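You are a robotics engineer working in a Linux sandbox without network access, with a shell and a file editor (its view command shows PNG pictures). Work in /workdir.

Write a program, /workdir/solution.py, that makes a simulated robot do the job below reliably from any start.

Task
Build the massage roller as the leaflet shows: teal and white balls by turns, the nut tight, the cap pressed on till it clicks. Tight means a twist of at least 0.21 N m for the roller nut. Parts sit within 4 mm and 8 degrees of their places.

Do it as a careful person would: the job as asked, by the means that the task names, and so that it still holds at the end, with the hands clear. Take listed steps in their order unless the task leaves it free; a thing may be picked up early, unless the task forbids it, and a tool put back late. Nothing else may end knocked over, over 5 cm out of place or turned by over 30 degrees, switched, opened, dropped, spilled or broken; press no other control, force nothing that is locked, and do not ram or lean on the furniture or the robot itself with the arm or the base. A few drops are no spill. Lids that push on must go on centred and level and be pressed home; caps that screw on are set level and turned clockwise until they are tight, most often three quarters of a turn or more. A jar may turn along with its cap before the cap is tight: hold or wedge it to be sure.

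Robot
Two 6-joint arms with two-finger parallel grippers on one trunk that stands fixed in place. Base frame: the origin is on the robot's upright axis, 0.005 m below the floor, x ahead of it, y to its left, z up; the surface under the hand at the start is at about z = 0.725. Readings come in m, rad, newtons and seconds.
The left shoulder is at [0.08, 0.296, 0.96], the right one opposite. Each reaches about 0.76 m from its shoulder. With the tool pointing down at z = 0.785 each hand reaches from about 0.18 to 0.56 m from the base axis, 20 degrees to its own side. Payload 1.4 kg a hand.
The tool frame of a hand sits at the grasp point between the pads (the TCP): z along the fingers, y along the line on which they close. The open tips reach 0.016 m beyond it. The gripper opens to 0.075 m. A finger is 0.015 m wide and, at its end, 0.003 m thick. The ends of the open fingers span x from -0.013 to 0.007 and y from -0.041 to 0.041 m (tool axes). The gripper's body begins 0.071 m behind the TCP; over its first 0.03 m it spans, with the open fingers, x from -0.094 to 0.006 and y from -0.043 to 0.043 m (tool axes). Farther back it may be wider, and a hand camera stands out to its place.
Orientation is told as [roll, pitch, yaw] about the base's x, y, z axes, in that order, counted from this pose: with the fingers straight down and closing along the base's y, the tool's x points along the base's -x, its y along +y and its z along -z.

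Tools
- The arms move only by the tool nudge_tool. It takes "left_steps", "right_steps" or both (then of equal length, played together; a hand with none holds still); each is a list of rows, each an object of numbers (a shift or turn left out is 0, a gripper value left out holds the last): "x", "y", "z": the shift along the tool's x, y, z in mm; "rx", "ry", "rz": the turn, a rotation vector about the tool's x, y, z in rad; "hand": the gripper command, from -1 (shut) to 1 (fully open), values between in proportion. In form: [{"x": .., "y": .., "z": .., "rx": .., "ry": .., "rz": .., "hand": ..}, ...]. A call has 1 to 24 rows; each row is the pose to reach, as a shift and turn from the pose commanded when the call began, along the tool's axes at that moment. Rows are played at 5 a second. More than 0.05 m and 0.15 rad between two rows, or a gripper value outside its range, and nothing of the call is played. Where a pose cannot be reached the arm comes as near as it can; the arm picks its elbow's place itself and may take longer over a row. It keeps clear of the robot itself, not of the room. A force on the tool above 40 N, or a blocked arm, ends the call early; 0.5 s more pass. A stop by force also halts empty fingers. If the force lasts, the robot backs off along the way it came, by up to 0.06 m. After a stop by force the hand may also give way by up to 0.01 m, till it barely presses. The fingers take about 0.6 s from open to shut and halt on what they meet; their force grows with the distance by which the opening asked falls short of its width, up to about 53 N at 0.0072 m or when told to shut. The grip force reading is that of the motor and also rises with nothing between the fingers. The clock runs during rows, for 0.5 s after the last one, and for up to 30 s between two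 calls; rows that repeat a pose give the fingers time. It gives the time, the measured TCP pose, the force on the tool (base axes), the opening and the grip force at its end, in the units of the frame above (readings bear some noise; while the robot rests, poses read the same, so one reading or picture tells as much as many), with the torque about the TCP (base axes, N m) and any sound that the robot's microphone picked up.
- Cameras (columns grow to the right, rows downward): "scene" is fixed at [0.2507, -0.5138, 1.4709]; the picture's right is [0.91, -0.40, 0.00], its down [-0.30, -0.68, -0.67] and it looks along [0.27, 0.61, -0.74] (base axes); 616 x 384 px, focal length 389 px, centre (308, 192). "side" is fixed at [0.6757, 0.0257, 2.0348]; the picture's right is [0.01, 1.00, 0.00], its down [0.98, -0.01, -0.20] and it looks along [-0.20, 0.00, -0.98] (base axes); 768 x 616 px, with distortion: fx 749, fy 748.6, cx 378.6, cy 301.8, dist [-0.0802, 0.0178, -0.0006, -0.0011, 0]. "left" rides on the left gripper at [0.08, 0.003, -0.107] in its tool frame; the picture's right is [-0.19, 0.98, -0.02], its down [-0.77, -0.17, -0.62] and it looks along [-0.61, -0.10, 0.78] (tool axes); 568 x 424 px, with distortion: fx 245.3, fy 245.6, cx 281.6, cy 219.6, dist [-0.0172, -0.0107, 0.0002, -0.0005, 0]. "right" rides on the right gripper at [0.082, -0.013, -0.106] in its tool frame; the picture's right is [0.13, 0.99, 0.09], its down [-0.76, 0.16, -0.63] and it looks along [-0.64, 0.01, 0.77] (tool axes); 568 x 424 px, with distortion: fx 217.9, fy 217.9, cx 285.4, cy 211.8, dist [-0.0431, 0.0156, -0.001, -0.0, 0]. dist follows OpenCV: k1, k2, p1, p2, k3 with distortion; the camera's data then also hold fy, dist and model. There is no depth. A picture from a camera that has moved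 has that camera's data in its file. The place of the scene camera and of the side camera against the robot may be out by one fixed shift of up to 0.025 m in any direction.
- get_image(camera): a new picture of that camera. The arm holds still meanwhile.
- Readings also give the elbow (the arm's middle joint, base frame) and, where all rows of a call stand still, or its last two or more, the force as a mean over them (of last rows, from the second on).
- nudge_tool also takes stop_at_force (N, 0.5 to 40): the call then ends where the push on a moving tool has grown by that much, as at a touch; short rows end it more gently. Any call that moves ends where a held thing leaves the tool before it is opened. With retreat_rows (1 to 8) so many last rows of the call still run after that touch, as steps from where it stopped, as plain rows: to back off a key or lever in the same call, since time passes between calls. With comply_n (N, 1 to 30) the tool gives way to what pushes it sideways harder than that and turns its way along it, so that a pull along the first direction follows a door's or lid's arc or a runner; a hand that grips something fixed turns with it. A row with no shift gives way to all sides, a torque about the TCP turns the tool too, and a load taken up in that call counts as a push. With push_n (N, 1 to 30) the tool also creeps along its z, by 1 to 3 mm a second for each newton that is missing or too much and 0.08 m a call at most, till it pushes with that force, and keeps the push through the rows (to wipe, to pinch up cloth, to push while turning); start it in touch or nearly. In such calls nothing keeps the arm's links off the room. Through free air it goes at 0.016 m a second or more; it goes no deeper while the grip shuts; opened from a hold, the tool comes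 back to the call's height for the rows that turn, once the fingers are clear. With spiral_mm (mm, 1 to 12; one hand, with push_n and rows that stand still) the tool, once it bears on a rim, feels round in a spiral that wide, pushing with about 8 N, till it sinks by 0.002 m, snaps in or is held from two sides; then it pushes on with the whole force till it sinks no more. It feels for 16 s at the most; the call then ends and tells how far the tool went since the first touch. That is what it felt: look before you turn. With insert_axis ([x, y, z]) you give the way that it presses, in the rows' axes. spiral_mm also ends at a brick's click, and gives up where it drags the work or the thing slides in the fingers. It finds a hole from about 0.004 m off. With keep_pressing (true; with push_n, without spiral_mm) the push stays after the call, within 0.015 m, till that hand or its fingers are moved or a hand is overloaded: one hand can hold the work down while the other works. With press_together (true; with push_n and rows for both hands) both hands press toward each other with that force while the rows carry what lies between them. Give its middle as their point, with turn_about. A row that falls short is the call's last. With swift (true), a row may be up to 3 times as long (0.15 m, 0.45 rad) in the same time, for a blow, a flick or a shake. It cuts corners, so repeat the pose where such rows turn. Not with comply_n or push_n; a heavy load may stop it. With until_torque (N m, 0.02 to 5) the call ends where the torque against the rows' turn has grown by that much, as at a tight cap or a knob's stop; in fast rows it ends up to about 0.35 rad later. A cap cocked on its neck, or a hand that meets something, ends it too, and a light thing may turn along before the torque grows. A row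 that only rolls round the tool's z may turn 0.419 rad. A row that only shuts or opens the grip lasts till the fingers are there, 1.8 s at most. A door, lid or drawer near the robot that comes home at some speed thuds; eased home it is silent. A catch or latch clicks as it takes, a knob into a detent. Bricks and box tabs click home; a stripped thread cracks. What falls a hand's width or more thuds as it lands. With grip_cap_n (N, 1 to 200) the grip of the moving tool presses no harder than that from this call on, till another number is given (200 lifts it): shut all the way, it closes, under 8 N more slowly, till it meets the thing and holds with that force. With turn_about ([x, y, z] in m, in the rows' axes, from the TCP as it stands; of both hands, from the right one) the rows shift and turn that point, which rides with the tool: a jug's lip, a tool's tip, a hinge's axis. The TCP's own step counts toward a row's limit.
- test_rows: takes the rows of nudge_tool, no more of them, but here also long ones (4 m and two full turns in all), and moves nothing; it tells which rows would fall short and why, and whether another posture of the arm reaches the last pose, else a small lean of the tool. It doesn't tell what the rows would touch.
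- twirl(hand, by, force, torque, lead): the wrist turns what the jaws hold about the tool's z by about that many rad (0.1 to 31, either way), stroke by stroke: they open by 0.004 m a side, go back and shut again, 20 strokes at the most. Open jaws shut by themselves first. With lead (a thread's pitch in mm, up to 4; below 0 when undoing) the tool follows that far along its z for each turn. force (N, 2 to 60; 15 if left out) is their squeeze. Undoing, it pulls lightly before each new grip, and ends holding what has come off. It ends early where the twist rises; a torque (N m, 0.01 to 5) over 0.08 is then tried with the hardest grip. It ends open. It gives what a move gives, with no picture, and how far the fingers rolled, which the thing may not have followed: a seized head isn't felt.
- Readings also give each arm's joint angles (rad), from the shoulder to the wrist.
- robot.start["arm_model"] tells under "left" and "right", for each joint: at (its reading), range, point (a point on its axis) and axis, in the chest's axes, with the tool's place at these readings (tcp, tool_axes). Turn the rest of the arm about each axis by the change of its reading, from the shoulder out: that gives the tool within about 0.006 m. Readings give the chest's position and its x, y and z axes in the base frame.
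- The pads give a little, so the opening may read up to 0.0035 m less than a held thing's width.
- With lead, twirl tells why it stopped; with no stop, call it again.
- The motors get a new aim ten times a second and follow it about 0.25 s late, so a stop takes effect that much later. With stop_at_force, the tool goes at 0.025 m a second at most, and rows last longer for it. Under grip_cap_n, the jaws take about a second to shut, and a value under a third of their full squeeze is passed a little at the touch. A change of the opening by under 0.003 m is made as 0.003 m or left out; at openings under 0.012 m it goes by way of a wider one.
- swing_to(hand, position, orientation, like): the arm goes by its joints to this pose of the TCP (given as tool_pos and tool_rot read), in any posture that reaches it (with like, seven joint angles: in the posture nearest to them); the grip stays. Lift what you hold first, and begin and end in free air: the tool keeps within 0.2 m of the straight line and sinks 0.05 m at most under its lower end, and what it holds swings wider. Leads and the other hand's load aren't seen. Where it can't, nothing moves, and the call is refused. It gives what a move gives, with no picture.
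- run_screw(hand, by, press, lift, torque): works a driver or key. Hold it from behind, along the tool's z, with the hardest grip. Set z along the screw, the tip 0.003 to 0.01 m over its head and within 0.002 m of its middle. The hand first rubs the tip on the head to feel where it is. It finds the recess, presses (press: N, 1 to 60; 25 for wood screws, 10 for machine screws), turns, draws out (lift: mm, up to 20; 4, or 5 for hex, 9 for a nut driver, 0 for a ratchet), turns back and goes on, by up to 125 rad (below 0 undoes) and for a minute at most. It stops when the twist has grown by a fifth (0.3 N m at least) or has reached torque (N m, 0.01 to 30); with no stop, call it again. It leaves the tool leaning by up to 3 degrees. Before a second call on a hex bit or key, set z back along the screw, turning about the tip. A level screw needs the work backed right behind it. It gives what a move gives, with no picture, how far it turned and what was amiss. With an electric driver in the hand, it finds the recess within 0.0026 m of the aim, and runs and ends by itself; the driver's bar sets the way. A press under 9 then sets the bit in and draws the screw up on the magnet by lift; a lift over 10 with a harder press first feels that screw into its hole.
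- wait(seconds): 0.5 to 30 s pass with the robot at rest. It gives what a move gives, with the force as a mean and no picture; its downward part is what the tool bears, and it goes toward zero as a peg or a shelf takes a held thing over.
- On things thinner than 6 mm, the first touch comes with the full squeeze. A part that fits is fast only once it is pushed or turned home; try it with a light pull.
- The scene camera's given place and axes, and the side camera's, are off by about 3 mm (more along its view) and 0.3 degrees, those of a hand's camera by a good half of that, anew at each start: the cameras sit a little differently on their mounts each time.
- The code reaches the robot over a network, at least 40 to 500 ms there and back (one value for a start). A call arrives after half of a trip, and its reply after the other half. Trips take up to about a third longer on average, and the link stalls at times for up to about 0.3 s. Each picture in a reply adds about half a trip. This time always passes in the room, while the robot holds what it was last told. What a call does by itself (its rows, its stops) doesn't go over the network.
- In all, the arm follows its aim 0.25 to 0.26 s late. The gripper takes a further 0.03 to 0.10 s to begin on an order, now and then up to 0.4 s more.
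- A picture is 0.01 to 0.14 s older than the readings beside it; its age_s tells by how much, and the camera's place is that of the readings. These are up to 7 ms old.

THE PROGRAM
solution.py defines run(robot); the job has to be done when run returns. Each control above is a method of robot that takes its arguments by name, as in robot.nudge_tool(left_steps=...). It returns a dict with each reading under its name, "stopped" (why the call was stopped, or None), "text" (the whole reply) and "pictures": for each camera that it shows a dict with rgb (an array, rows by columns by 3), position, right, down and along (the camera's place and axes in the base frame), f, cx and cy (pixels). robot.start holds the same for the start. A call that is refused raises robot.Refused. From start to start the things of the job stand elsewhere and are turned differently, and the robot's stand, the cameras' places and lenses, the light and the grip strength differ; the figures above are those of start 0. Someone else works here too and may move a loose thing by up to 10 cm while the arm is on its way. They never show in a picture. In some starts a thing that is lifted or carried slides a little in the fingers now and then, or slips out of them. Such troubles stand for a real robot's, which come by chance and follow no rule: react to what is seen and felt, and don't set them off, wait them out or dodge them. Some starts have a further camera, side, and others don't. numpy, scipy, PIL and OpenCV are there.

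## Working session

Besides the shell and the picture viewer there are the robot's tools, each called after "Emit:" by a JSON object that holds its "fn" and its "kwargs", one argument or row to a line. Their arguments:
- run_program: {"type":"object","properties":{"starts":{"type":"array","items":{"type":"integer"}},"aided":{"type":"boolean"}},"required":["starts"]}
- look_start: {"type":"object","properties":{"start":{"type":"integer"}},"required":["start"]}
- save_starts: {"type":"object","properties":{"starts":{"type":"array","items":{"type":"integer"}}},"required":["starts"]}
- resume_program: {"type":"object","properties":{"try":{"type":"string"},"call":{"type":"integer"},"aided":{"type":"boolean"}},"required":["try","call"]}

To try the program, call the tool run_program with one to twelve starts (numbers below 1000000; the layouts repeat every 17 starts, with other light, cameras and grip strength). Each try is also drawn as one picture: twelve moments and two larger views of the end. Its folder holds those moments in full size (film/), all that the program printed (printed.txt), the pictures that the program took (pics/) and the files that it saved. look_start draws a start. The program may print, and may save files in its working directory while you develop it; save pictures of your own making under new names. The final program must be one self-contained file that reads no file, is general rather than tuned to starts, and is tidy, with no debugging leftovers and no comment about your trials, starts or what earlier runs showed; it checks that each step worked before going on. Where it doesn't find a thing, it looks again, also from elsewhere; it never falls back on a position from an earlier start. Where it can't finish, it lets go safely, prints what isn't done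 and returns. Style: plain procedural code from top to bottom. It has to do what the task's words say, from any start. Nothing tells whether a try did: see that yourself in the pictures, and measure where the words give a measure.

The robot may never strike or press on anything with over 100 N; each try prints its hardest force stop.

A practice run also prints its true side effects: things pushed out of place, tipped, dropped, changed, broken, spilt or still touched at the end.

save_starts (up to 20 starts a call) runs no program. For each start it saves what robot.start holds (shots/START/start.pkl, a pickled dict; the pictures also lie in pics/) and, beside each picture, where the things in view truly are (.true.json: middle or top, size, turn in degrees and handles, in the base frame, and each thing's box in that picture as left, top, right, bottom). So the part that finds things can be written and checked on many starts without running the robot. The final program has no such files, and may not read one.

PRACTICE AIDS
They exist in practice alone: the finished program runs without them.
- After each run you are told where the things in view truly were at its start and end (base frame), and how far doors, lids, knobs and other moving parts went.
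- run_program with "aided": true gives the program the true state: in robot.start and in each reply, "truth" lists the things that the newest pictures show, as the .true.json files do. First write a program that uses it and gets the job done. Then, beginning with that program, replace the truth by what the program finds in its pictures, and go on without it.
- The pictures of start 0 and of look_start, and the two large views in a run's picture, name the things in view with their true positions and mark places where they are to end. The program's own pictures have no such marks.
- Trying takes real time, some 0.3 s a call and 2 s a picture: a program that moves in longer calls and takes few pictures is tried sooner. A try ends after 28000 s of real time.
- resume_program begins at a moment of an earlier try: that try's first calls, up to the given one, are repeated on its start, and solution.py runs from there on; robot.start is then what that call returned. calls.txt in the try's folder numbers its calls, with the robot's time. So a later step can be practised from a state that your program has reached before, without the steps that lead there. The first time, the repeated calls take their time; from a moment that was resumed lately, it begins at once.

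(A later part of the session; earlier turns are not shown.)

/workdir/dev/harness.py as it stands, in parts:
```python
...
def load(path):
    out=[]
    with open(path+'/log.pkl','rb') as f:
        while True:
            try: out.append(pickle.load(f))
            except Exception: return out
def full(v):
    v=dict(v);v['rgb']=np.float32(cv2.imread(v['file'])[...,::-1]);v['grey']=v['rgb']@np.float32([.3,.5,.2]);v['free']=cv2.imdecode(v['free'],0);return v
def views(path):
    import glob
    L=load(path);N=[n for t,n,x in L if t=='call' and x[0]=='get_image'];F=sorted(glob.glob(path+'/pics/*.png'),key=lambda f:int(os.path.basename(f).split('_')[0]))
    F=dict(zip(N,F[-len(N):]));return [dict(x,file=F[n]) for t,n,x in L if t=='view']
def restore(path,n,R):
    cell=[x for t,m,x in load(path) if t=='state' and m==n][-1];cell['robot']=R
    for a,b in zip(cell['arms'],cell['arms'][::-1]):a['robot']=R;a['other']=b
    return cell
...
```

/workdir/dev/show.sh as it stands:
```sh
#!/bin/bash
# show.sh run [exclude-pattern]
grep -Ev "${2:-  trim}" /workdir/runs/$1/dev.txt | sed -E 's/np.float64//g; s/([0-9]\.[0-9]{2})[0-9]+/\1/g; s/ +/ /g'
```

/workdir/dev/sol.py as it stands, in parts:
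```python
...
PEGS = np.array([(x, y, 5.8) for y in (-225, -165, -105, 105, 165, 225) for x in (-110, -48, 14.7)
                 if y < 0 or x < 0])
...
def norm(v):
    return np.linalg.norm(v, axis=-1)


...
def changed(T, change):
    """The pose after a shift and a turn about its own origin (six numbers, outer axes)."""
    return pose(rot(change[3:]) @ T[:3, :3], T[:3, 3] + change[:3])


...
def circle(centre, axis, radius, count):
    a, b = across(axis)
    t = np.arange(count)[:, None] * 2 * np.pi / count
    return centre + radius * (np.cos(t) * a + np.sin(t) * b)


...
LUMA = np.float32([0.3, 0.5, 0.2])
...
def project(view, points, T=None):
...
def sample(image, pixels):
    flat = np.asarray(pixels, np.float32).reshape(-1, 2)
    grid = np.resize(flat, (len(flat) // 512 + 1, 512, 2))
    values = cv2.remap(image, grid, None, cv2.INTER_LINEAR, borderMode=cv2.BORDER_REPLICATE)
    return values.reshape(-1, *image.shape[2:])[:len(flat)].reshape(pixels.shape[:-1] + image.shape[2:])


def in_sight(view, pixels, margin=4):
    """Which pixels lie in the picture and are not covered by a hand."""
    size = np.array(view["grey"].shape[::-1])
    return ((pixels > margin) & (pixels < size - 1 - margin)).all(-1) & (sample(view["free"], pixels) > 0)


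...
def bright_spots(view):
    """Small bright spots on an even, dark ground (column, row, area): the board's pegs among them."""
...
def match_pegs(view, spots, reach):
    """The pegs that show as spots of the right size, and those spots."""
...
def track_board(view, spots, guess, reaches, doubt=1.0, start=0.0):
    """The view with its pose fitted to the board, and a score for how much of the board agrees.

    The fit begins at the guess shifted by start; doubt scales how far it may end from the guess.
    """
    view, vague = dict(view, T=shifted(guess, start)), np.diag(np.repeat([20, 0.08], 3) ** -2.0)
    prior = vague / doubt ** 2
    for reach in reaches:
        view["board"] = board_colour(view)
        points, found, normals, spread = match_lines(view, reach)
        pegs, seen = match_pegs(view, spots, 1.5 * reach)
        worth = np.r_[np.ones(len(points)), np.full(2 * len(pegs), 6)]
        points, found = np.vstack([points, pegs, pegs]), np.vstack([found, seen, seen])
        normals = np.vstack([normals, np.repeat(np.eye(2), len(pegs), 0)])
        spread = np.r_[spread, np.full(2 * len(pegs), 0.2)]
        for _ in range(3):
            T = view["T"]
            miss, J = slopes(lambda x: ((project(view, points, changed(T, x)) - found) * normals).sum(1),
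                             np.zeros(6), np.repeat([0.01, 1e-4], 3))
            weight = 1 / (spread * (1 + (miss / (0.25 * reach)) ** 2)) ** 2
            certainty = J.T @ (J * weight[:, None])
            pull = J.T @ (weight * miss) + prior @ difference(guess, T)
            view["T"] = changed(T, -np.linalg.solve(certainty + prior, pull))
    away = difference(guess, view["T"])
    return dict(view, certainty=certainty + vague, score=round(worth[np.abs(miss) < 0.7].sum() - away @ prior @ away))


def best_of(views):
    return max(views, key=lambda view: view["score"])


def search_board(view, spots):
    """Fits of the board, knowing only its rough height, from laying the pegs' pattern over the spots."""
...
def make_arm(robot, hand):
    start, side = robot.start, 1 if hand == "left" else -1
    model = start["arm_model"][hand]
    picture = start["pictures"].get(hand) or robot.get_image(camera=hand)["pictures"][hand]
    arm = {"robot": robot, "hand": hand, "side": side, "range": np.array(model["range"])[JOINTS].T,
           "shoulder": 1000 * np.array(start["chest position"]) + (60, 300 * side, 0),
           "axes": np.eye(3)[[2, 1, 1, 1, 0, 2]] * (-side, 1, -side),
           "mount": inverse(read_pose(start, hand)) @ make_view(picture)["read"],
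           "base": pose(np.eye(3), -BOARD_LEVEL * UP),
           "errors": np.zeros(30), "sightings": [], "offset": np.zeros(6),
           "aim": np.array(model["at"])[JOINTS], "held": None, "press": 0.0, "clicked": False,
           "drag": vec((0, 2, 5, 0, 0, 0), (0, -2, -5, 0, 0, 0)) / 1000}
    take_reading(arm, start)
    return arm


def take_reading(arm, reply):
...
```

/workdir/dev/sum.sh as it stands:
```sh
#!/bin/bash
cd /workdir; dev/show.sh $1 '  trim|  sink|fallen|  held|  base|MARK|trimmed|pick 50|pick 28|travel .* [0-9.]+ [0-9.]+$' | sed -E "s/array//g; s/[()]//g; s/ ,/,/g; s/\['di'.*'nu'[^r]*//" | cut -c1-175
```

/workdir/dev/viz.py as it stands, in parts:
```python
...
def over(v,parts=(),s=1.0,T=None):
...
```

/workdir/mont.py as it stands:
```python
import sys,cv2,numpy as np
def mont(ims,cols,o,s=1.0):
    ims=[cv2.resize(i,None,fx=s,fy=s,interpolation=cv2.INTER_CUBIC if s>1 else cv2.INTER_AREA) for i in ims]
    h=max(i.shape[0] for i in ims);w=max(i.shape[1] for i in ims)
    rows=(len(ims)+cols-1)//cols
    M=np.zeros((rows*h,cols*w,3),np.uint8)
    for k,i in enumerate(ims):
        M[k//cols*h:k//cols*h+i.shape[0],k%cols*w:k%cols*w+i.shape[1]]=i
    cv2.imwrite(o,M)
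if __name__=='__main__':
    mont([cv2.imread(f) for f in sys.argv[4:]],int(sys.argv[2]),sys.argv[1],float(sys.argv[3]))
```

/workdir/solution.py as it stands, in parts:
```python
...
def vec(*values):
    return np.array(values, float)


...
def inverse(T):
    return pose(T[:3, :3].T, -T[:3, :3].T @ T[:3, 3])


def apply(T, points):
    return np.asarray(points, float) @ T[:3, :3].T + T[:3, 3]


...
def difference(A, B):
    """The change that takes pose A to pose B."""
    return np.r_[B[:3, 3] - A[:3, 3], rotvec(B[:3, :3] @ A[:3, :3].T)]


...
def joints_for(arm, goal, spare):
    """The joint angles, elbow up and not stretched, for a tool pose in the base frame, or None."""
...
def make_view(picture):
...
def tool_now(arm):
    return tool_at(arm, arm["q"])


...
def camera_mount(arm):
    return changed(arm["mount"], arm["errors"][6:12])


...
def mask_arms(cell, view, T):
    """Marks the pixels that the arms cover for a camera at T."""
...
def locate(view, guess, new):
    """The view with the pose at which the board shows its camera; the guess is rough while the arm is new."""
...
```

```bash
cd /workdir && cp old/final_042.py solution.py; dev/show.sh 043_start408 '  trim|  sink' | sed -E "s/array//g; s/[()]//g; s/ ,/,/g" | cut -c1-200 | awk -F'[][ ]+' '$2>=506'
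```

```text
[507 1097] held 0.73 [ 0.05 0.16 -0.02 0. 0. -0.01] wide -8.96e-05 [ 0. 0. -0. -0. -0. 0.] [261, 186]
[507 1097] base 0.60 [ 0.56 -0.03] -2
[510 1103] trimmed by [0.69 1.08 0.88] over 6.04 mouth [-20.52 -20.85 119.09]
[512 1103] held 0.73 [ 0.07 0.01 0.02 0. -0. 0.04] wide 0.00 [ 0. 0. -0. -0. -0. -0.] [263, 189]
[512 1103] base 0.62 [ 0.62 -0.21] -2
[512 1103] trimmed by [0. 0. 0.] over 6.93 mouth [-20.47 -21.25 118.85]
[518 1109] held 0.72 [ 0.01 0.04 -0.06 0. 0. -0.31] wide -0.00 [ 0. 0. -0. -0. -0. 0.] [252, 195]
[518 1109] entered [-1.82 -1.07 -9.91]
[523 1117] base 0.62 [ 0.53 -0.27] 2
[523 1117] SITS teal ball 0.83 [-0.2 -0.22 -0.39]
[523 1117] travel left 15.0 0.0
[525 1123] travel right 15.0 0.0
[527 1130] MARK part cpu 211
[527 1130] PLAN 'left', 'white ball', [-58.4, 84.02, 14.97], 1.0, [ 20.7, -20.7, 69.4], [ 0.45, -1.41, -0.79, 48., 3.09]
[527 1130] travel left 15.0 0.0
[529 1138] pick 50 0.76 [-0.62 0.61 -0.05] 218.23 True
[531 1141] pick 28 0.67 [ 0.07 -0.15 0.02] 195.83 False
[533 1144] pick 0 0.65 [-0.02 0.53 -0.07] 151.92 False
[534 1146] gap 28.7 [ 1.86 -0.48 1.2 ]
[535 1149] travel left 12.2 0.18
[536 1155] travel right 15.0 0.0
[539 1159] base 0.56 [-0.02 0.53] 6
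[539 1159] held 0.68 [ 0.11 -0.37 0.46 0. 0. 0.12] wide -0.00 [-0. 0. 0. 0. -0. -0.] [266, 324]
[542 1163] held 0.65 [ 0.52 -0.48 -0.31 -0. -0. -0.08] wide 0.00 [ 0. -0. -0. 0. -0. -0.] [267, 307]
[542 1163] base 0.58 [0.25 0.55] 4
[547 1172] trimmed by [ 1.75 -1.12 -0.12] over 4.53 mouth [ 20.79 -20.67 119. ]
[549 1172] held 0.61 [ 0.16 -0.16 -0.04 0. -0. 0.02] wide -0.00 [ 0. -0. -0. -0. 0. -0.] [255, 307]
[549 1172] base 0.59 [0.27 0.85] 4
[550 1175] trimmed by [-0.54 -0.68 0.14] over 5.13 mouth [ 19.9 -21.74 118.98]
[553 1179] FEEL [ 20.13 -21.96 117.8 ]
[555 1184] RETRY [ 21.91 -24.33 117.39] [ 19.9 -21.74 118.98]
[558 1187] base 0.57 [0.05 0.66] 6
[558 1187] held 0.67 [-0.3 0.12 0.06 -0. -0. 0.26] wide -0.00 [-0. 0. 0. 0. 0. -0.] [266, 318]
[561 1190] held 0.64 [ 0.21 -0.19 -0.1 0. -0. -0.06] wide 0.00 [ 0. -0. -0. -0. 0. 0.] [254, 303]
[561 1190] base 0.58 [0.14 0.61] 4
[566 1200] trimmed by [-3.38 3.09 -2.16] over 4.32 mouth [ 20.33 -20.17 118.98]
[568 1200] held 0.63 [ 0.23 -0.13 -0.14 0. 0. -0.27] wide 7.23e-05 [ 0. -0. -0. -0. 0. -0.] [269, 303]
[568 1200] base 0.56 [0.25 0.02] -1
[572 1208] trimmed by [ 1.58 -1.69 0.42] over 3.13 mouth [ 20.37 -20.24 118.99]
[574 1208] held 0.60 [ 0.02 -0.04 -0.01 -0. 0. -0.18] wide 0.00 [ 0. -0. -0. 0. -0. 0.] [256, 305]
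[574 1208] base 0.57 [0.39 0.36] 0
[575 1210] trimmed by [-0.26 -0.89 0.03] over 3.43 mouth [ 20.45 -20.04 119. ]
[579 1213] held 0.65 [-0.11 0.14 0.07 -0. 0. -0.25] wide -0.00 [-0. 0. 0. 0. -0. -0.] [262, 295]
[579 1213] entered [-3.37 1.81 -6.65]
[585 1221] base 0.58 [0.09 0.56] 4
[585 1221] SITS white ball 0.79 [0.04 0.17 0.18]
[585 1221] travel right 15.0 0.0
[587 1227] travel left 14.2 0.08
[589 1233] MARK part cpu 218
[589 1233] PLAN 'right', 'teal ball', [-63.72, 144.27, 14.76], 1.0, [20.7, 20.7, 69.4], [ 0.75, 1.1, 0.79, 54., 3.49]
[589 1233] travel right 13.2 0.18
[592 1244] pick 50 0.75 [-0.6 -0.3 -0.06] 171.53 True
[594 1248] pick 28 0.73 [ 0.32 -0.39 -0.04] 164.67 True
[598 1254] pick 0 0.62 [-0.71 -0.14 -0.13] 122.47 True
[599 1256] gap 27.2 [ 0.86 -2.07 -1.12]
[600 1259] travel right 14.2 0.08
[601 1263] travel left 15.0 0.0
[604 1268] base 0.63 [ 0.08 -0.34] -3
[604 1268] held 0.57 [-0.23 0.23 0.1 0. -0. 0. ] wide -0.01 [-0. -0. 0. 0. -0. -0.] [305, 199]
[607 1272] held 0.74 [ 1.14 1.37 -0.39 -0. -0. -0.03] wide 0.01 [ 0. 0. -0. 0. 0. 0.] [276, 203]
[607 1272] base 0.63 [ 0.18 -0.22] -4
[610 1278] trimmed by [-1.27 0.92 -0.5 ] over 5.44 mouth [ 20.17 19.71 118.94]
[612 1278] held 0.74 [-0.01 -0.04 0.02 -0. 0. -0.06] wide -0.00 [-0. -0. 0. -0. 0. -0.] [275, 185]
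[612 1278] base 0.64 [ 0.44 -0.49] -5
[613 1280] trimmed by [-0.66 0.94 0.11] over 4.53 mouth [ 20.32 19.34 118.89]
[618 1284] held 0.75 [ 0.26 0.19 -0.1 0. 0. -0.16] wide -0.00 [ 0. 0. -0. -0. -0. -0.] [266, 177]
[618 1284] entered [-1.23 -1.07 -7.6 ]
[622 1289] base 0.56 [-0.03 -0.13] -2
[622 1289] SITS teal ball 0.79 [-1.43 0.52 0.21]
```

```bash
cd /workdir && cmp solution.py old/final_042.py; cat runs/042_start408/pics/613_right.json | tr -d ' \n' | cut -c1-600; echo; cat > dev/nolog.py <<'EOF'
from viz import *
import harness as H,sol,glob,json,copy
def pic(p,k):
    f=glob.glob(p+'/pics/%03d_*.png'%k)[0];j=json.load(open(f[:-4]+'.json'));j['rgb']=cv2.imread(f)[...,::-1];return dict(make_view(j),camera=f.split('_')[-1][:-4],n=k)
def setq(cell,v,gap):
    a=cell['arms'][v['camera']=='right'];a['q']=joints_for(a,v['read']@inverse(a['mount']),-0.015);a['aim']=a['q'];a['gap']=gap;return a
EOF
cat > dev/t102.py <<'EOF'
from nolog import *
sol.note=print
cell=H.restore('runs/043_start408',589,None);p='runs/042_start408';V={}
for k,gap in [(589,29),(590,75),(595,36),(596,75),(602,45),(604,45),(606,45),(613,29),(612,75),(616,29),(615,75),(623,29),(622,75),(630,29),(629,75),(639,29),(638,75),(649,36),(648,75)]:
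    v=pic(p,k);a=setq(cell,v,gap);a['offset']=np.zeros(6);g=tool_now(a)@camera_mount(a);mask_arms(cell,v,g)
    w=locate(v,g,False);V[k]=w;T=w['T']@inverse(camera_mount(a))
    print(k,v['camera'],round(w['score']),difference(g,w['T'])*(1,1,1,1e3,1e3,1e3),'spot',apply(T,vec(0,0,6)),'q',a['q'])
pickle.dump(V,open('dev/V408.pkl','wb'))
EOF
python dev/t102.py
```

```text
{"position":[0.4422,-0.0795,0.9505],"right":[-0.8256,0.547,-0.1383],"down":[0.2048,0.519,0.8298],"along":[0.5257,0.6568,-0.5406],"f":214.9,"cx":286.2,"cy":209.9,"fy":215.5,"dist":[-0.0314,0.006,-0.0002,-0.0001,0],"model":"radial","age_s":0.09}

589 left 250 [-0.38  0.02  0.72  1.29 -2.97 -1.57] spot [-21.9   20.08 124.67] q [ 0.47  0.72  1.37  0.63  1.38 -0.31]
590 right 318 [ 0.11  0.46 -0.96  0.2  -1.96 -2.63] spot [-154.88  -92.8   272.13] q [ 0.69  0.06  1.81  0.63  1.55 -0.07]
595 left 336 [-0.43 -0.25 -1.19  1.55 -0.96 -1.03] spot [-23.99  20.73 188.1 ] q [ 0.47  0.68  1.17  0.88  1.38 -0.32]
596 right 343 [ 0.1   0.36 -1.1   0.42 -2.21 -2.46] spot [-154.9   -92.88  272.04] q [ 0.69  0.06  1.81  0.63  1.55 -0.07]
602 right 171 [ 0.1  -0.11  0.61  4.44 -0.97 -3.04] spot [-100.01 -294.27   57.47] q [0.2  0.41 2.23 0.14 1.7  0.19]
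604 right 139 [ 0.    0.36  0.86  4.33 -1.65 -2.51] spot [-102.47 -292.94   34.11] q [0.21 0.48 2.26 0.05 1.71 0.19]
606 right 119 [0.15 0.48 0.55 7.6  0.15 0.36] spot [-100.02 -292.4     6.59] q [ 0.21  0.58  2.26 -0.06  1.71  0.2 ]
613 right 131 [ -2.46 -14.63   7.07  -3.41   5.68 -14.95] spot [-23.64 -33.78 165.04] q [ 0.61  1.02  0.71  1.04  1.47 -0.28]
612 left 309 [-0.36  0.57 -0.83  5.15  0.39  4.31] spot [-148.46   94.81  275.57] q [ 0.34 -0.14  1.97  0.65  1.24 -0.36]
616 right 124 [ -2.14 -14.88   6.15  -3.24   6.45 -12.43] spot [-19.82 -29.61 139.65] q [ 0.61  1.06  0.73  0.99  1.46 -0.28]
615 left 298 [-0.19  0.55 -0.8   5.3   0.54  3.94] spot [-148.32   94.75  275.62] q [ 0.34 -0.14  1.97  0.65  1.24 -0.36]
623 right 128 [  4.68   0.83  -1.24  -5.62   9.56 -12.1 ] spot [ -9.98 -16.49 132.37] q [ 0.61  1.06  0.73  0.99  1.46 -0.28]
622 left 298 [-0.37  0.42 -1.11  5.16 -0.25  3.87] spot [-148.49   94.61  275.41] q [ 0.34 -0.14  1.97  0.65  1.24 -0.36]
630 right 208 [ 7.81 -0.02 -3.65  0.67 14.19 -5.  ] spot [ -6.23 -16.88 129.41] q [ 0.61  1.06  0.73  0.98  1.47 -0.28]
629 left 298 [-0.43  0.45 -0.93  5.22  0.11  3.9 ] spot [-148.46   94.64  275.57] q [ 0.34 -0.14  1.97  0.64  1.24 -0.36]
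639 right 226 [ 8.48  0.68 -3.21  0.54  8.75 -8.09] spot [ -7.76 -15.17 119.74] q [ 0.6   1.07  0.75  0.96  1.44 -0.28]
638 left 292 [-0.35  0.61 -1.02  4.96  0.13  3.68] spot [-148.4    94.77  275.63] q [ 0.34 -0.14  1.97  0.65  1.24 -0.36]
649 right 164 [ -0.52 -11.26   6.75  -3.76   9.41 -13.41] spot [-15.44 -31.17 172.68] q [ 0.61  1.08  0.56  1.14  1.48 -0.29]
648 left 314 [-0.45  0.48 -0.86  5.18  0.11  3.99] spot [-148.46   94.56  275.79] q [ 0.35 -0.14  1.97  0.64  1.24 -0.36]
```

```bash
cd /workdir && cat > dev/t103.py <<'EOF'
from nolog import *
cell=H.restore('runs/043_start408',589,None);p='runs/042_start408';V=pickle.load(open('dev/V408.pkl','rb'))
print(np.array([s[0] for s in cell['arms'][1]['sightings']]).T)
v=pic(p,613);a=setq(cell,v,29);a['offset']=np.zeros(6);g=tool_now(a)@camera_mount(a);mask_arms(cell,v,g);S=bright_spots(v);print(S.round(1))
ims=[]
for name,w in [('near',track_board(v,S,g,(4,3,2),.2)),('chosen',V[613]),('true',track_board(v,S,changed(g,vec(8,0,-3.5,0,.012,-.006)),(4,3,2,2),1.0))]+[('search',best_of(search_board(v,S)))]:
    print(name,w['score'],difference(g,w['T'])*(1,1,1,1e3,1e3,1e3),'sd',np.sqrt(np.diag(np.linalg.inv(w['certainty'])))*(1,1,1,1e3,1e3,1e3),len(match_pegs(w,S,2)[0]))
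    if name in('chosen','true'):ims.append(over(w,cell['fitted'][:5],1.6)[:380,100:])
for s in [*circle(0, g[:3, 2], 3, 4), *circle(0, g[:3, 2], 10, 10)]:
    w=track_board(v,S,g,(8,8,5,3,2),.2,s);print(s.round(),w['score'],(difference(g,w['T'])*(1,1,1,1e3,1e3,1e3)).round())
cv2.imwrite('v/a.png',np.vstack(ims))
EOF
python dev/t103.py
```

```text
[[ 0.32  0.19  0.34  0.43  0.74  0.12  0.47  0.51  0.95 -0.18  0.5   0.61  0.61  0.23  0.4   0.78  0.02 -0.14  0.21  0.45  0.61  0.61  0.11  0.33  0.4   0.78  0.09 -0.07  0.25  0.37  0.65  0.23
  -0.07  0.51  0.93  0.61  0.61  0.37]
 [ 0.38  0.5   0.73  0.52  0.53  0.19  0.1   0.36  0.3   0.1   0.89  0.85  0.79  0.49  0.49  0.49  0.27  0.06  0.57  0.7   1.06  1.1   0.35  0.71  0.59  0.61  0.23  0.34  0.53  0.57  0.51  0.12
   0.17  0.27  1.2   0.74  0.64  0.34]
 [ 1.4   1.45  1.04  1.47  1.45  2.06  2.16  1.9   1.79  1.99  1.61  1.19  1.08  1.44  1.49  1.46  1.99  2.22  1.03  1.95  0.78  0.49  1.63  1.05  1.32  1.36  1.97  1.86  1.38  1.37  1.5   2.09
   2.12  1.65  1.07  1.48  1.38  1.56]
 [ 1.36  1.21  1.27  1.24  1.24  0.98  0.3   0.32  0.56  1.15  0.36  0.6   0.74  1.19  1.21  1.2   1.03  0.55  1.28  0.14  0.94  1.18  1.14  1.3   1.28  1.34  1.05  0.71  1.28  1.29  1.22  0.94
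   0.6   0.65  0.18  0.27  0.44  0.72]
 [ 1.57  1.53  1.65  1.58  1.57  1.59  1.33  1.27  2.01  1.59  1.09  1.52  1.52  1.53  1.63  1.6   1.57  1.4   0.96  1.74  1.51  1.54  1.52  1.69  1.61  1.54  1.58  1.36  1.56  1.57  1.56  1.6
   1.39  1.26  1.52  1.53  1.52  1.17]
 [-0.08 -0.73  0.33  1.02  0.54  0.11 -0.37 -0.45  0.54 -0.69 -0.96 -0.13 -0.14 -0.5   0.85  0.36  0.19 -0.47 -1.07  0.28 -0.13 -0.13 -0.58  0.53  0.99  0.33  0.28 -0.69 -0.39  1.15  0.65  0.1
  -0.57 -0.45 -0.11 -0.12 -0.12 -0.58]]
[[440.2 133.1  27. ]
 [349.9 144.5 232. ]
 [384.2 149.4  19. ]
 [318.8 157.5  28. ]
 [449.2 166.1 182. ]
 [392.7 176.1  13. ]
 [282.8 180.8  45. ]
 [442.6 188.3  14. ]
 [311.8 283.4  25. ]]
near 142 [ -2.46 -14.63   7.07  -3.41   5.68 -14.95] sd [1.3  1.43 0.74 2.69 2.41 2.61] 0
chosen 131.3063341758796 [ -2.46 -14.63   7.07  -3.41   5.68 -14.95] sd [1.3  1.43 0.74 2.69 2.41 2.61] 0
true 247 [  9.7   -0.45  -3.51   0.47   9.82 -11.77] sd [0.38 0.37 0.2  0.69 1.12 0.57] 4
search 245 [  9.72  -0.45  -3.5    0.48   9.88 -11.77] sd [0.38 0.37 0.2  0.69 1.12 0.57] 4
[-2.  0. -2.] 142 [ -2. -15.   7.  -4.   6. -15.]
[-2.  2.  1.] 142 [ -2. -15.   7.  -4.   6. -15.]
[2. 0. 2.] 142 [ -2. -15.   7.  -3.   6. -15.]
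[ 2. -2. -1.] 142 [ -2. -15.   7.  -4.   6. -15.]
[-7.  0. -7.] 141 [ -3. -15.   7.  -3.   5. -15.]
[-9.  4. -3.] 141 [ -3. -15.   7.  -3.   5. -15.]
[-7.  7.  2.] 142 [ -2. -15.   7.  -3.   6. -15.]
[-3.  7.  7.] 142 [ -2. -15.   7.  -3.   6. -15.]
[2. 4. 9.] 141 [ -3. -15.   7.  -3.   5. -15.]
[7. 0. 7.] 240 [ 10.  -0.  -4.   1.  10. -12.]
[ 9. -4.  3.] 240 [ 10.  -0.  -4.   1.  10. -12.]
[ 7. -7. -2.] 240 [ 10.  -0.  -4.   1.  10. -12.]
[ 3. -7. -7.] 240 [ 10.  -0.  -4.   1.  10. -12.]
[-2. -4. -9.] 142 [ -2. -15.   7.  -4.   6. -15.]
```

View /workdir/v/a.png

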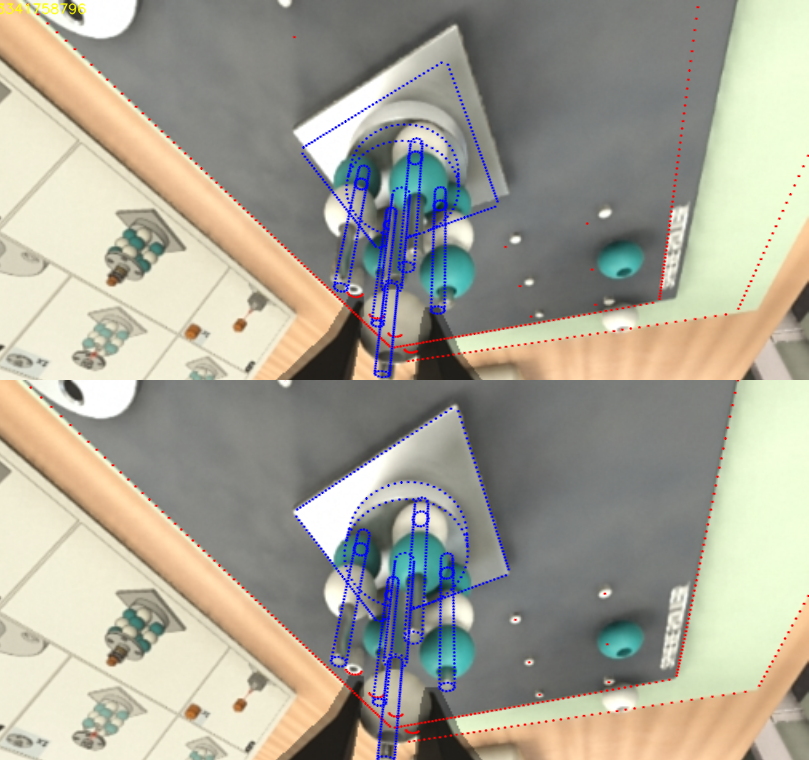

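```bash
cd /workdir && cat > dev/t104.py <<'EOF'
from nolog import *
def pegs_state(v):
    px=project(v,PEGS);ok=in_sight(v,px)&(norm(PEGS-v['T'][:3,3])<450)
    c=sample(v['rgb'],px[None])[0]/v['board'];bare=ok&(np.abs(np.log(c+1e-3))<0.25).all(1)
    return bare.sum(),(ok&(c@LUMA>1.35)).sum(),ok.sum()
out=[]
for p in sorted(glob.glob('runs/032*')+glob.glob('runs/04[13]*')+glob.glob('runs/028*')+glob.glob('runs/038*'))[::-1][int(sys.argv[1])::2]:
    bad=[];V=H.views(p)
    for v in V:
        if v['camera']=='scene':continue
        s=pegs_state(H.full(v));out.append((p,v['n'],v['camera'],v['score'],*s))
        if s[0]>=2 and s[0]>=s[1]:bad.append((v['n'],v['camera'][0],int(v['score']),*map(int,s)))
    print(p[5:],len(V),len(bad),bad[:9],flush=True)
pickle.dump(out,open('/tmp/pegs%s.pkl'%sys.argv[1],'wb'))
EOF
(timeout 560 python dev/t104.py 0 > /tmp/o1.txt 2>&1 &); timeout 560 python dev/t104.py 1 > /tmp/o2.txt 2>&1; sleep 15; cat /tmp/o1.txt /tmp/o2.txt | sed "s/, / /g; s/'//g"
```

```text
043_start408 227 4 [(375 r 138 5 0 7) (378 r 145 6 0 7) (387 r 143 5 0 7) (392 r 177 5 0 7)]
041_start310 326 15 [(123 l 87 3 3 8) (126 l 81 3 2 7) (137 l 99 3 2 8) (882 r 233 2 2 6) (908 r 235 2 2 6) (934 r 235 2 2 6) (949 r 236 2 2 6) (962 r 234 2 2 6) (989 r 233 2 2 6)]
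038_start308 219 0 []
038_start306 164 0 []
038_start304 199 0 []
038_start302 213 3 [(109 l 92 2 1 3) (111 l 94 2 1 3) (114 l 92 2 1 3)]
038_start300 213 0 []
032_start210 308 17 [(91 r 111 2 2 5) (130 r 246 2 2 4) (133 r 248 2 2 4) (137 r 247 2 2 4) (140 r 247 2 2 4) (152 r 246 2 2 4) (784 r 206 2 2 6) (797 r 208 2 2 6) (810 r 208 2 2 6)]
032_start208 361 11 [(38 l 68 2 0 3) (40 l 95 2 0 3) (171 l 261 3 2 6) (950 r 216 2 2 6) (1032 r 220 2 2 6) (1059 r 211 2 2 6) (1072 r 214 2 1 6) (1085 r 211 2 1 6) (1115 r 212 2 1 6)]
032_start206 387 2 [(119 l 73 2 2 7) (126 l 77 2 2 8)]
032_start204 322 0 []
032_start202 324 2 [(630 r 47 2 0 2) (632 r 44 2 0 2)]
032_start200 302 4 [(122 l 63 3 1 7) (125 l 82 3 1 8) (133 l 82 2 1 8) (746 r 232 2 1 4)]
028_start22 335 3 [(129 l 45 2 1 4) (135 l 68 3 2 6) (641 l 196 2 1 8)]
028_start110 210 1 [(16 l 181 2 2 5)]
028_start103 431 5 [(604 r 74 6 0 6) (606 r 51 5 0 5) (981 l 103 3 0 7) (983 l 48 3 0 6) (1280 r 69 4 1 6)]
028_start100 516 1 [(571 r 115 3 2 5)]
041_start311 329 1 [(121 l 89 3 3 7)]
038_start309 139 0 []
038_start307 203 1 [(591 l 85 4 3 8)]
038_start305 199 3 [(250 l 45 2 2 6) (310 l 78 3 2 6) (321 l 102 3 3 8)]
038_start303 177 0 []
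038_start301 128 1 [(377 r 29 2 1 3)]
032_start211 324 4 [(124 l 56 3 0 5) (127 l 72 3 2 6) (138 l 72 3 2 6) (146 l 77 3 2 6)]
032_start209 302 1 [(587 l 201 3 2 8)]
032_start207 311 5 [(183 l 50 2 2 5) (186 l 57 3 2 6) (190 l 54 3 2 6) (200 l 66 3 2 8) (345 r 233 2 2 6)]
032_start205 321 0 []
032_start203 337 0 []
032_start201 302 3 [(123 l 52 2 2 4) (130 l 57 2 2 5) (329 l 182 3 3 9)]
028_start25 397 2 [(265 r 110 2 1 6) (347 l 144 3 2 6)]
028_start113 451 6 [(231 l 59 3 3 6) (234 l 75 3 3 6) (238 l 72 3 3 6) (241 l 72 3 2 6) (248 l 85 3 3 6) (256 l 53 2 2 4)]
028_start109 213 0 []
028_start102 559 1 [(318 l 48 2 1 3)]
```

```bash
cd /workdir && cat > dev/t105.py <<'EOF'
from nolog import *
p='runs/'+sys.argv[1];n0,n1=map(int,sys.argv[2:4]);L=H.load(p);m=[n for t,n,x in L if t=='state' and n<n0][-1];cell=H.restore(p,m,None);V={v['n']:v for v in H.views(p)};ims=[]
for t,n,x in L:
    if t=='call' and m<n<=n1:
        if x[0]!='get_image':[take_reading(a,x[2]) for a in cell['arms']]
        elif n>=n0 and V[n]['camera']==sys.argv[4]:
            v=H.full(V[n]);a=cell['arms'][v['camera']=='right'];a['offset']=np.zeros(6);g=tool_now(a)@camera_mount(a);S=bright_spots(v)
            near=track_board(v,S,g,(4,3,2),.2);best=best_of(search_board(v,S)+[track_board(v,S,g,(8,8,5,3,2),.2,s) for s in circle(0,g[:3,2],10,10)])
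            d=lambda T:(difference(best['T'],T)*(1,1,1,1e3,1e3,1e3)).round()
            print(n,'best',best['score'],len(match_pegs(best,S,1.5)[0]),'guess',d(g),'pegs',len(match_pegs(dict(v,T=g),S,6)[0]),'near',near['score'],d(near['T']),'logged',int(v['score']),d(v['T']))
            ims.append(over(v,[],1.0)[:300])
if len(ims)>1:cv2.imwrite('v/a.png',np.hstack(ims[:2]))
EOF
python dev/t105.py 043_start408 360 395 right; python dev/t105.py 028_start103 975 985 left;  python dev/t105.py 028_start103 600 607 right; dev/sum.sh 043_start408 | awk -F'[][ ]+' '$2>=355 && $2<470'
```

```text
365 best 226 7 guess [-0.  1. -1. -1. -3.  0.] pegs 7 near 226 [-0. -0. -0.  0. -0. -0.] logged 225 [-0.  0. -0. -0. -1.  0.]
367 best 184 6 guess [-0.  0. -1. -1. -2. -0.] pegs 6 near 184 [ 0. -0. -0. -0. -0.  0.] logged 183 [-0. -0. -0. -0. -1.  0.]
369 best 143 4 guess [-0.  0. -1. -0. -1. -0.] pegs 5 near 142 [-0.  0. -0. -0. -0. -0.] logged 141 [-0.  0. -0. -0. -0.  0.]
375 best 233 4 guess [-8.  0.  2. -0. -6.  9.] pegs 0 near 138 [-14. -12.  12.  -8.  -5.  -9.] logged 138 [-12.  -7.   8.  -7.  -6.   4.]
378 best 221 4 guess [-9.  0.  2.  2. -7.  8.] pegs 0 near 136 [-12. -15.   9.  -2.  -2.  -3.] logged 145 [-12.  -7.   7.  -6.  -8.   4.]
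387 best 208 3 guess [-7. -1.  2.  1. -6.  7.] pegs 0 near 125 [-12.  -7.   8.  -8.  -5. -12.] logged 143 [-11.  -8.   7.  -5.  -7.   5.]
392 best 241 3 guess [-13.  -2.   4.  -3. -14.   7.] pegs 0 near 175 [-12. -14.  11.  -4.  -3.  -3.] logged 177 [-15.  -9.  10.  -7. -14.  -2.]
979 best 112 0 guess [-1. -1. -0. -3.  0. -6.] pegs 0 near 112 [-0. -0.  0.  0. -0.  0.] logged 112 [ 1. -0. -1. -2. -2. -3.]
981 best 101 0 guess [-2.  3.  0. -0. -2.  2.] pegs 0 near 102 [ 0. -0. -0. -0. -0.  0.] logged 103 [-1.  1.  1.  1. -2.  2.]
983 best 42 0 guess [-4. -4.  0. -1. -3.  4.] pegs 0 near 45 [-4. -2.  0.  0. -9.  0.] logged 48 [-4. -6.  2.  2. -2.  4.]
602 best 84 0 guess [ 11.   1.  -1.   8. -21. -16.] pegs 1 near 101 [ 13.  -0.  -1.   4. -17. -14.] logged 101 [ 12.   0.  -2.   7. -21. -17.]
604 best 77 0 guess [  3.   2.  -1.   1. -21. -24.] pegs 0 near 63 [  4.   3.  -3.   3. -19. -28.] logged 74 [  2.   5.  -3.   3.  -8. -20.]
606 best 49 0 guess [  1.   0.   1.  -5. -10. -11.] pegs 0 near 39 [  1.   1.  -1.   6.  -6. -11.] logged 51 [ 0.  2. -0. -1. -1. -9.]
[359 750] SITS white ball 0.58 [-0.74 -0.37 0.41]
[363 762] PLAN 'right', 'teal ball', [ -77.6, -182.31, 14.69], 1.0, [-20.7, -20.7, 69.4], [ 0.45, 0.16, 0.79, 12., 2.25]
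[369 780] pick 0 0.74 [-0.04 -0.22 -0.01] 141.99 True
[370 781] gap 28.9 [1.68 0.45 0. ]
[387 809] entered [-0.8 -3.37 -8.25]
[392 818] SITS teal ball 0.26 [0.59 0.2 1.49]
[425 888] SURVEY 13 12 
[425 888] SITS teal ball 0.25 [ 0.66 -0.69 2.58]
[425 888] MISHAP
[450 958] SURVEY 11 12 
[450 958] PLAN 'left', 'white ball', [-179.81, -292.08, 6.22], 1.0, [-20.7, 20.7, 69.4], [ 0.6, -1.26, -0.79, 18., 2.3 ]
[459 1003] pick 0 0.69 [-0.1 0.11 -0.02] 73.73 False
[460 1005] gap 27.40 [-0.22 0.75 -0.82]
```

```bash
cd /workdir && ls src dev | head -150 && cat src/45_look.py
```

```text
dev:
B.pkl
F.pkl
P_010_start3.pkl
P_010_start5.pkl
S_012_start6.pkl
S_012_start8.pkl
S_022_start1.pkl
S_022_start2.pkl
S_022_start4.pkl
V4.pkl
V408.pkl
VS.pkl
__pycache__
an1.py
an2.py
an3.py
ba.py
base_moved.py
brief.sh
calls.py
ed.py
endcheck.py
final.py
full_harness.py
harness.py
init.py
kin.py
mkresume.sh
nolog.py
pat.py
rect.py
resume13.py
resume222.py
rob.py
rods_only.py
show.sh
sol.py
sol_old.py
stress_harness.py
stress_rods.py
sum.sh
t1.py
t10.py
t100.py
t101.py
t102.py
t103.py
t104.py
t105.py
t11.py
t12.py
t13.py
t14.py
t15.py
t16.py
t17.py
t18.py
t19.py
t2.py
t20.py
t21.py
t22.py
t23.py
t24.py
t25.py
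t26.py
t27.py
t28.py
t29.py
t3.py
t30.py
t31.py
t32.py
t33.py
t34.py
t35.py
t36.py
t37.py
t4.py
t5.py
t6.py
t60.py
t61.py
t62.py
t63.py
t64.py
t65.py
t66.py
t67.py
t68.py
t69.py
t7.py
t70.py
t71.py
t72.py
t73.py
t74.py
t75.py
t76.py
t77.py
t78.py
t79.py
t8.py
t80.py
t81.py
t82.py
t83.py
t84.py
t85.py
t86.py
t87.py
t88.py
t89.py
t9.py
t90.py
t91.py
t92.py
t93.py
t94.py
t95.py
t96.py
t97.py
t98.py
t99.py
trk.py
viz.py
z.py
z2.py
z3.py

src:
00_head.py
10_geom.py
20_kin.py
30_pictures.py
33_shapes.py
35_find.py
40_arms.py
45_look.py
47_space.py
50_motion.py
60_survey.py
65_plan.py
70_skills.py


# ---------------------------------------------------------------- looking

def mask_arms(cell, view, T):
    """Marks the pixels that the arms cover for a camera at T."""
    cube = vec(*itertools.product((-1, 1), repeat=3))
    view["free"][:] = 1
    for arm in cell["arms"]:
        tool, points = tool_now(arm), true_chain(arm, arm["q"])[2]
        own = view["camera"] == arm["hand"]
        tool = T @ inverse(camera_mount(arm)) if own else tool
        bodies = [apply(tool, corners) for corners in hand_corners(arm["gap"])]
        if not own:
            bodies.append(apply(tool @ arm["mount"], 18 * cube - 10 * UP))
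            bodies += [np.vstack([a + 32 * cube, b + 32 * cube]) for a, b in zip(points[1:], points[2:])]
        for body in bodies:
            body = np.linspace(body[:, None], body, 4).reshape(-1, 3)
            body = body[unit(apply(inverse(T), body))[:, 2] > 0.3]
            if len(body) > 2:
                cv2.fillConvexPoly(view["free"], cv2.convexHull(np.int32(project(view, body, T).round())), 0)
    view["free"] = cv2.erode(view["free"], np.ones((5, 5)))


def take_picture(cell, camera):
    return dict(make_view(cell["robot"].get_image(camera=camera)["pictures"][camera]), camera=camera)


def locate(view, guess, new):
    """The view with the pose at which the board shows its camera; the guess is rough while the arm is new."""
    spots = bright_spots(view)
    if new:
        return best_of([track_board(view, spots, guess, (8, 8, 5, 3, 2))] + search_board(view, spots))
    near = track_board(view, spots, guess, (4, 3, 2), 0.2)
    starts = [*circle(0, guess[:3, 2], 3, 4), *circle(0, guess[:3, 2], 10, 10)] if near["score"] < 130 else []
    fits = [near] + [track_board(view, spots, guess, (8, 8, 5, 3, 2), 0.2, start) for start in starts]
    for fit in fits:        # a calibrated arm tells well which way its camera looks
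        fit["score"] -= min(norm(difference(guess, fit["T"])[3:] / 0.005) ** 2, 60)
    return best_of(fits)


def look(cell, arm):
    """A picture from a hand's camera with its true pose, which corrects where the hand is taken to be."""
    view, new = take_picture(cell, arm["hand"]), len(arm["sightings"]) < 5
    guess = tool_now(arm) @ camera_mount(arm)
    mask_arms(cell, view, guess)
    view = locate(view, guess, new)
    if view["score"] > (130 if new else 50):
        if not arm["sightings"]:
            board = view["read"] @ inverse(view["T"])
            arm["base"] = inverse(pose(rot(rotvec(board[:3, :3]) * UP), board[:3, 3]))
        calibrate(arm, view)
        arm["offset"] = np.zeros(6)
    elif new:
        return None
    guess, certainty = tool_now(arm) @ camera_mount(arm), view["certainty"] / 4 * (view["score"] > 30)
    trust = np.diag(np.repeat([1.2, 0.003], 3) ** -2.0)
    view["T"] = changed(guess, np.linalg.solve(certainty + trust, certainty @ difference(guess, view["T"])))
    arm["offset"] = difference(true_chain(arm, arm["q"])[0], view["T"] @ inverse(camera_mount(arm)))
    return view


def look_from_above(cell):
    """A picture from the scene camera with its true pose; None if too little of the board shows."""
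    view = take_picture(cell, "scene")
    guesses = [cell["scene"]] if "scene" in cell else [
        changed(arm["base"], arm["errors"][:6]) @ view["read"] for arm in cell["arms"]]
    mask_arms(cell, view, guesses[0])
    spots, reaches = bright_spots(view), (8, 5, 3, 2) if "scene" in cell else (12, 12, 8, 8, 5, 3, 2)
    view = best_of([track_board(view, spots, guess, reaches) for guess in guesses])
    if view["score"] < 250:
        return None
    cell["scene"] = view["T"]
    mask_arms(cell, view, view["T"])
    return view
```

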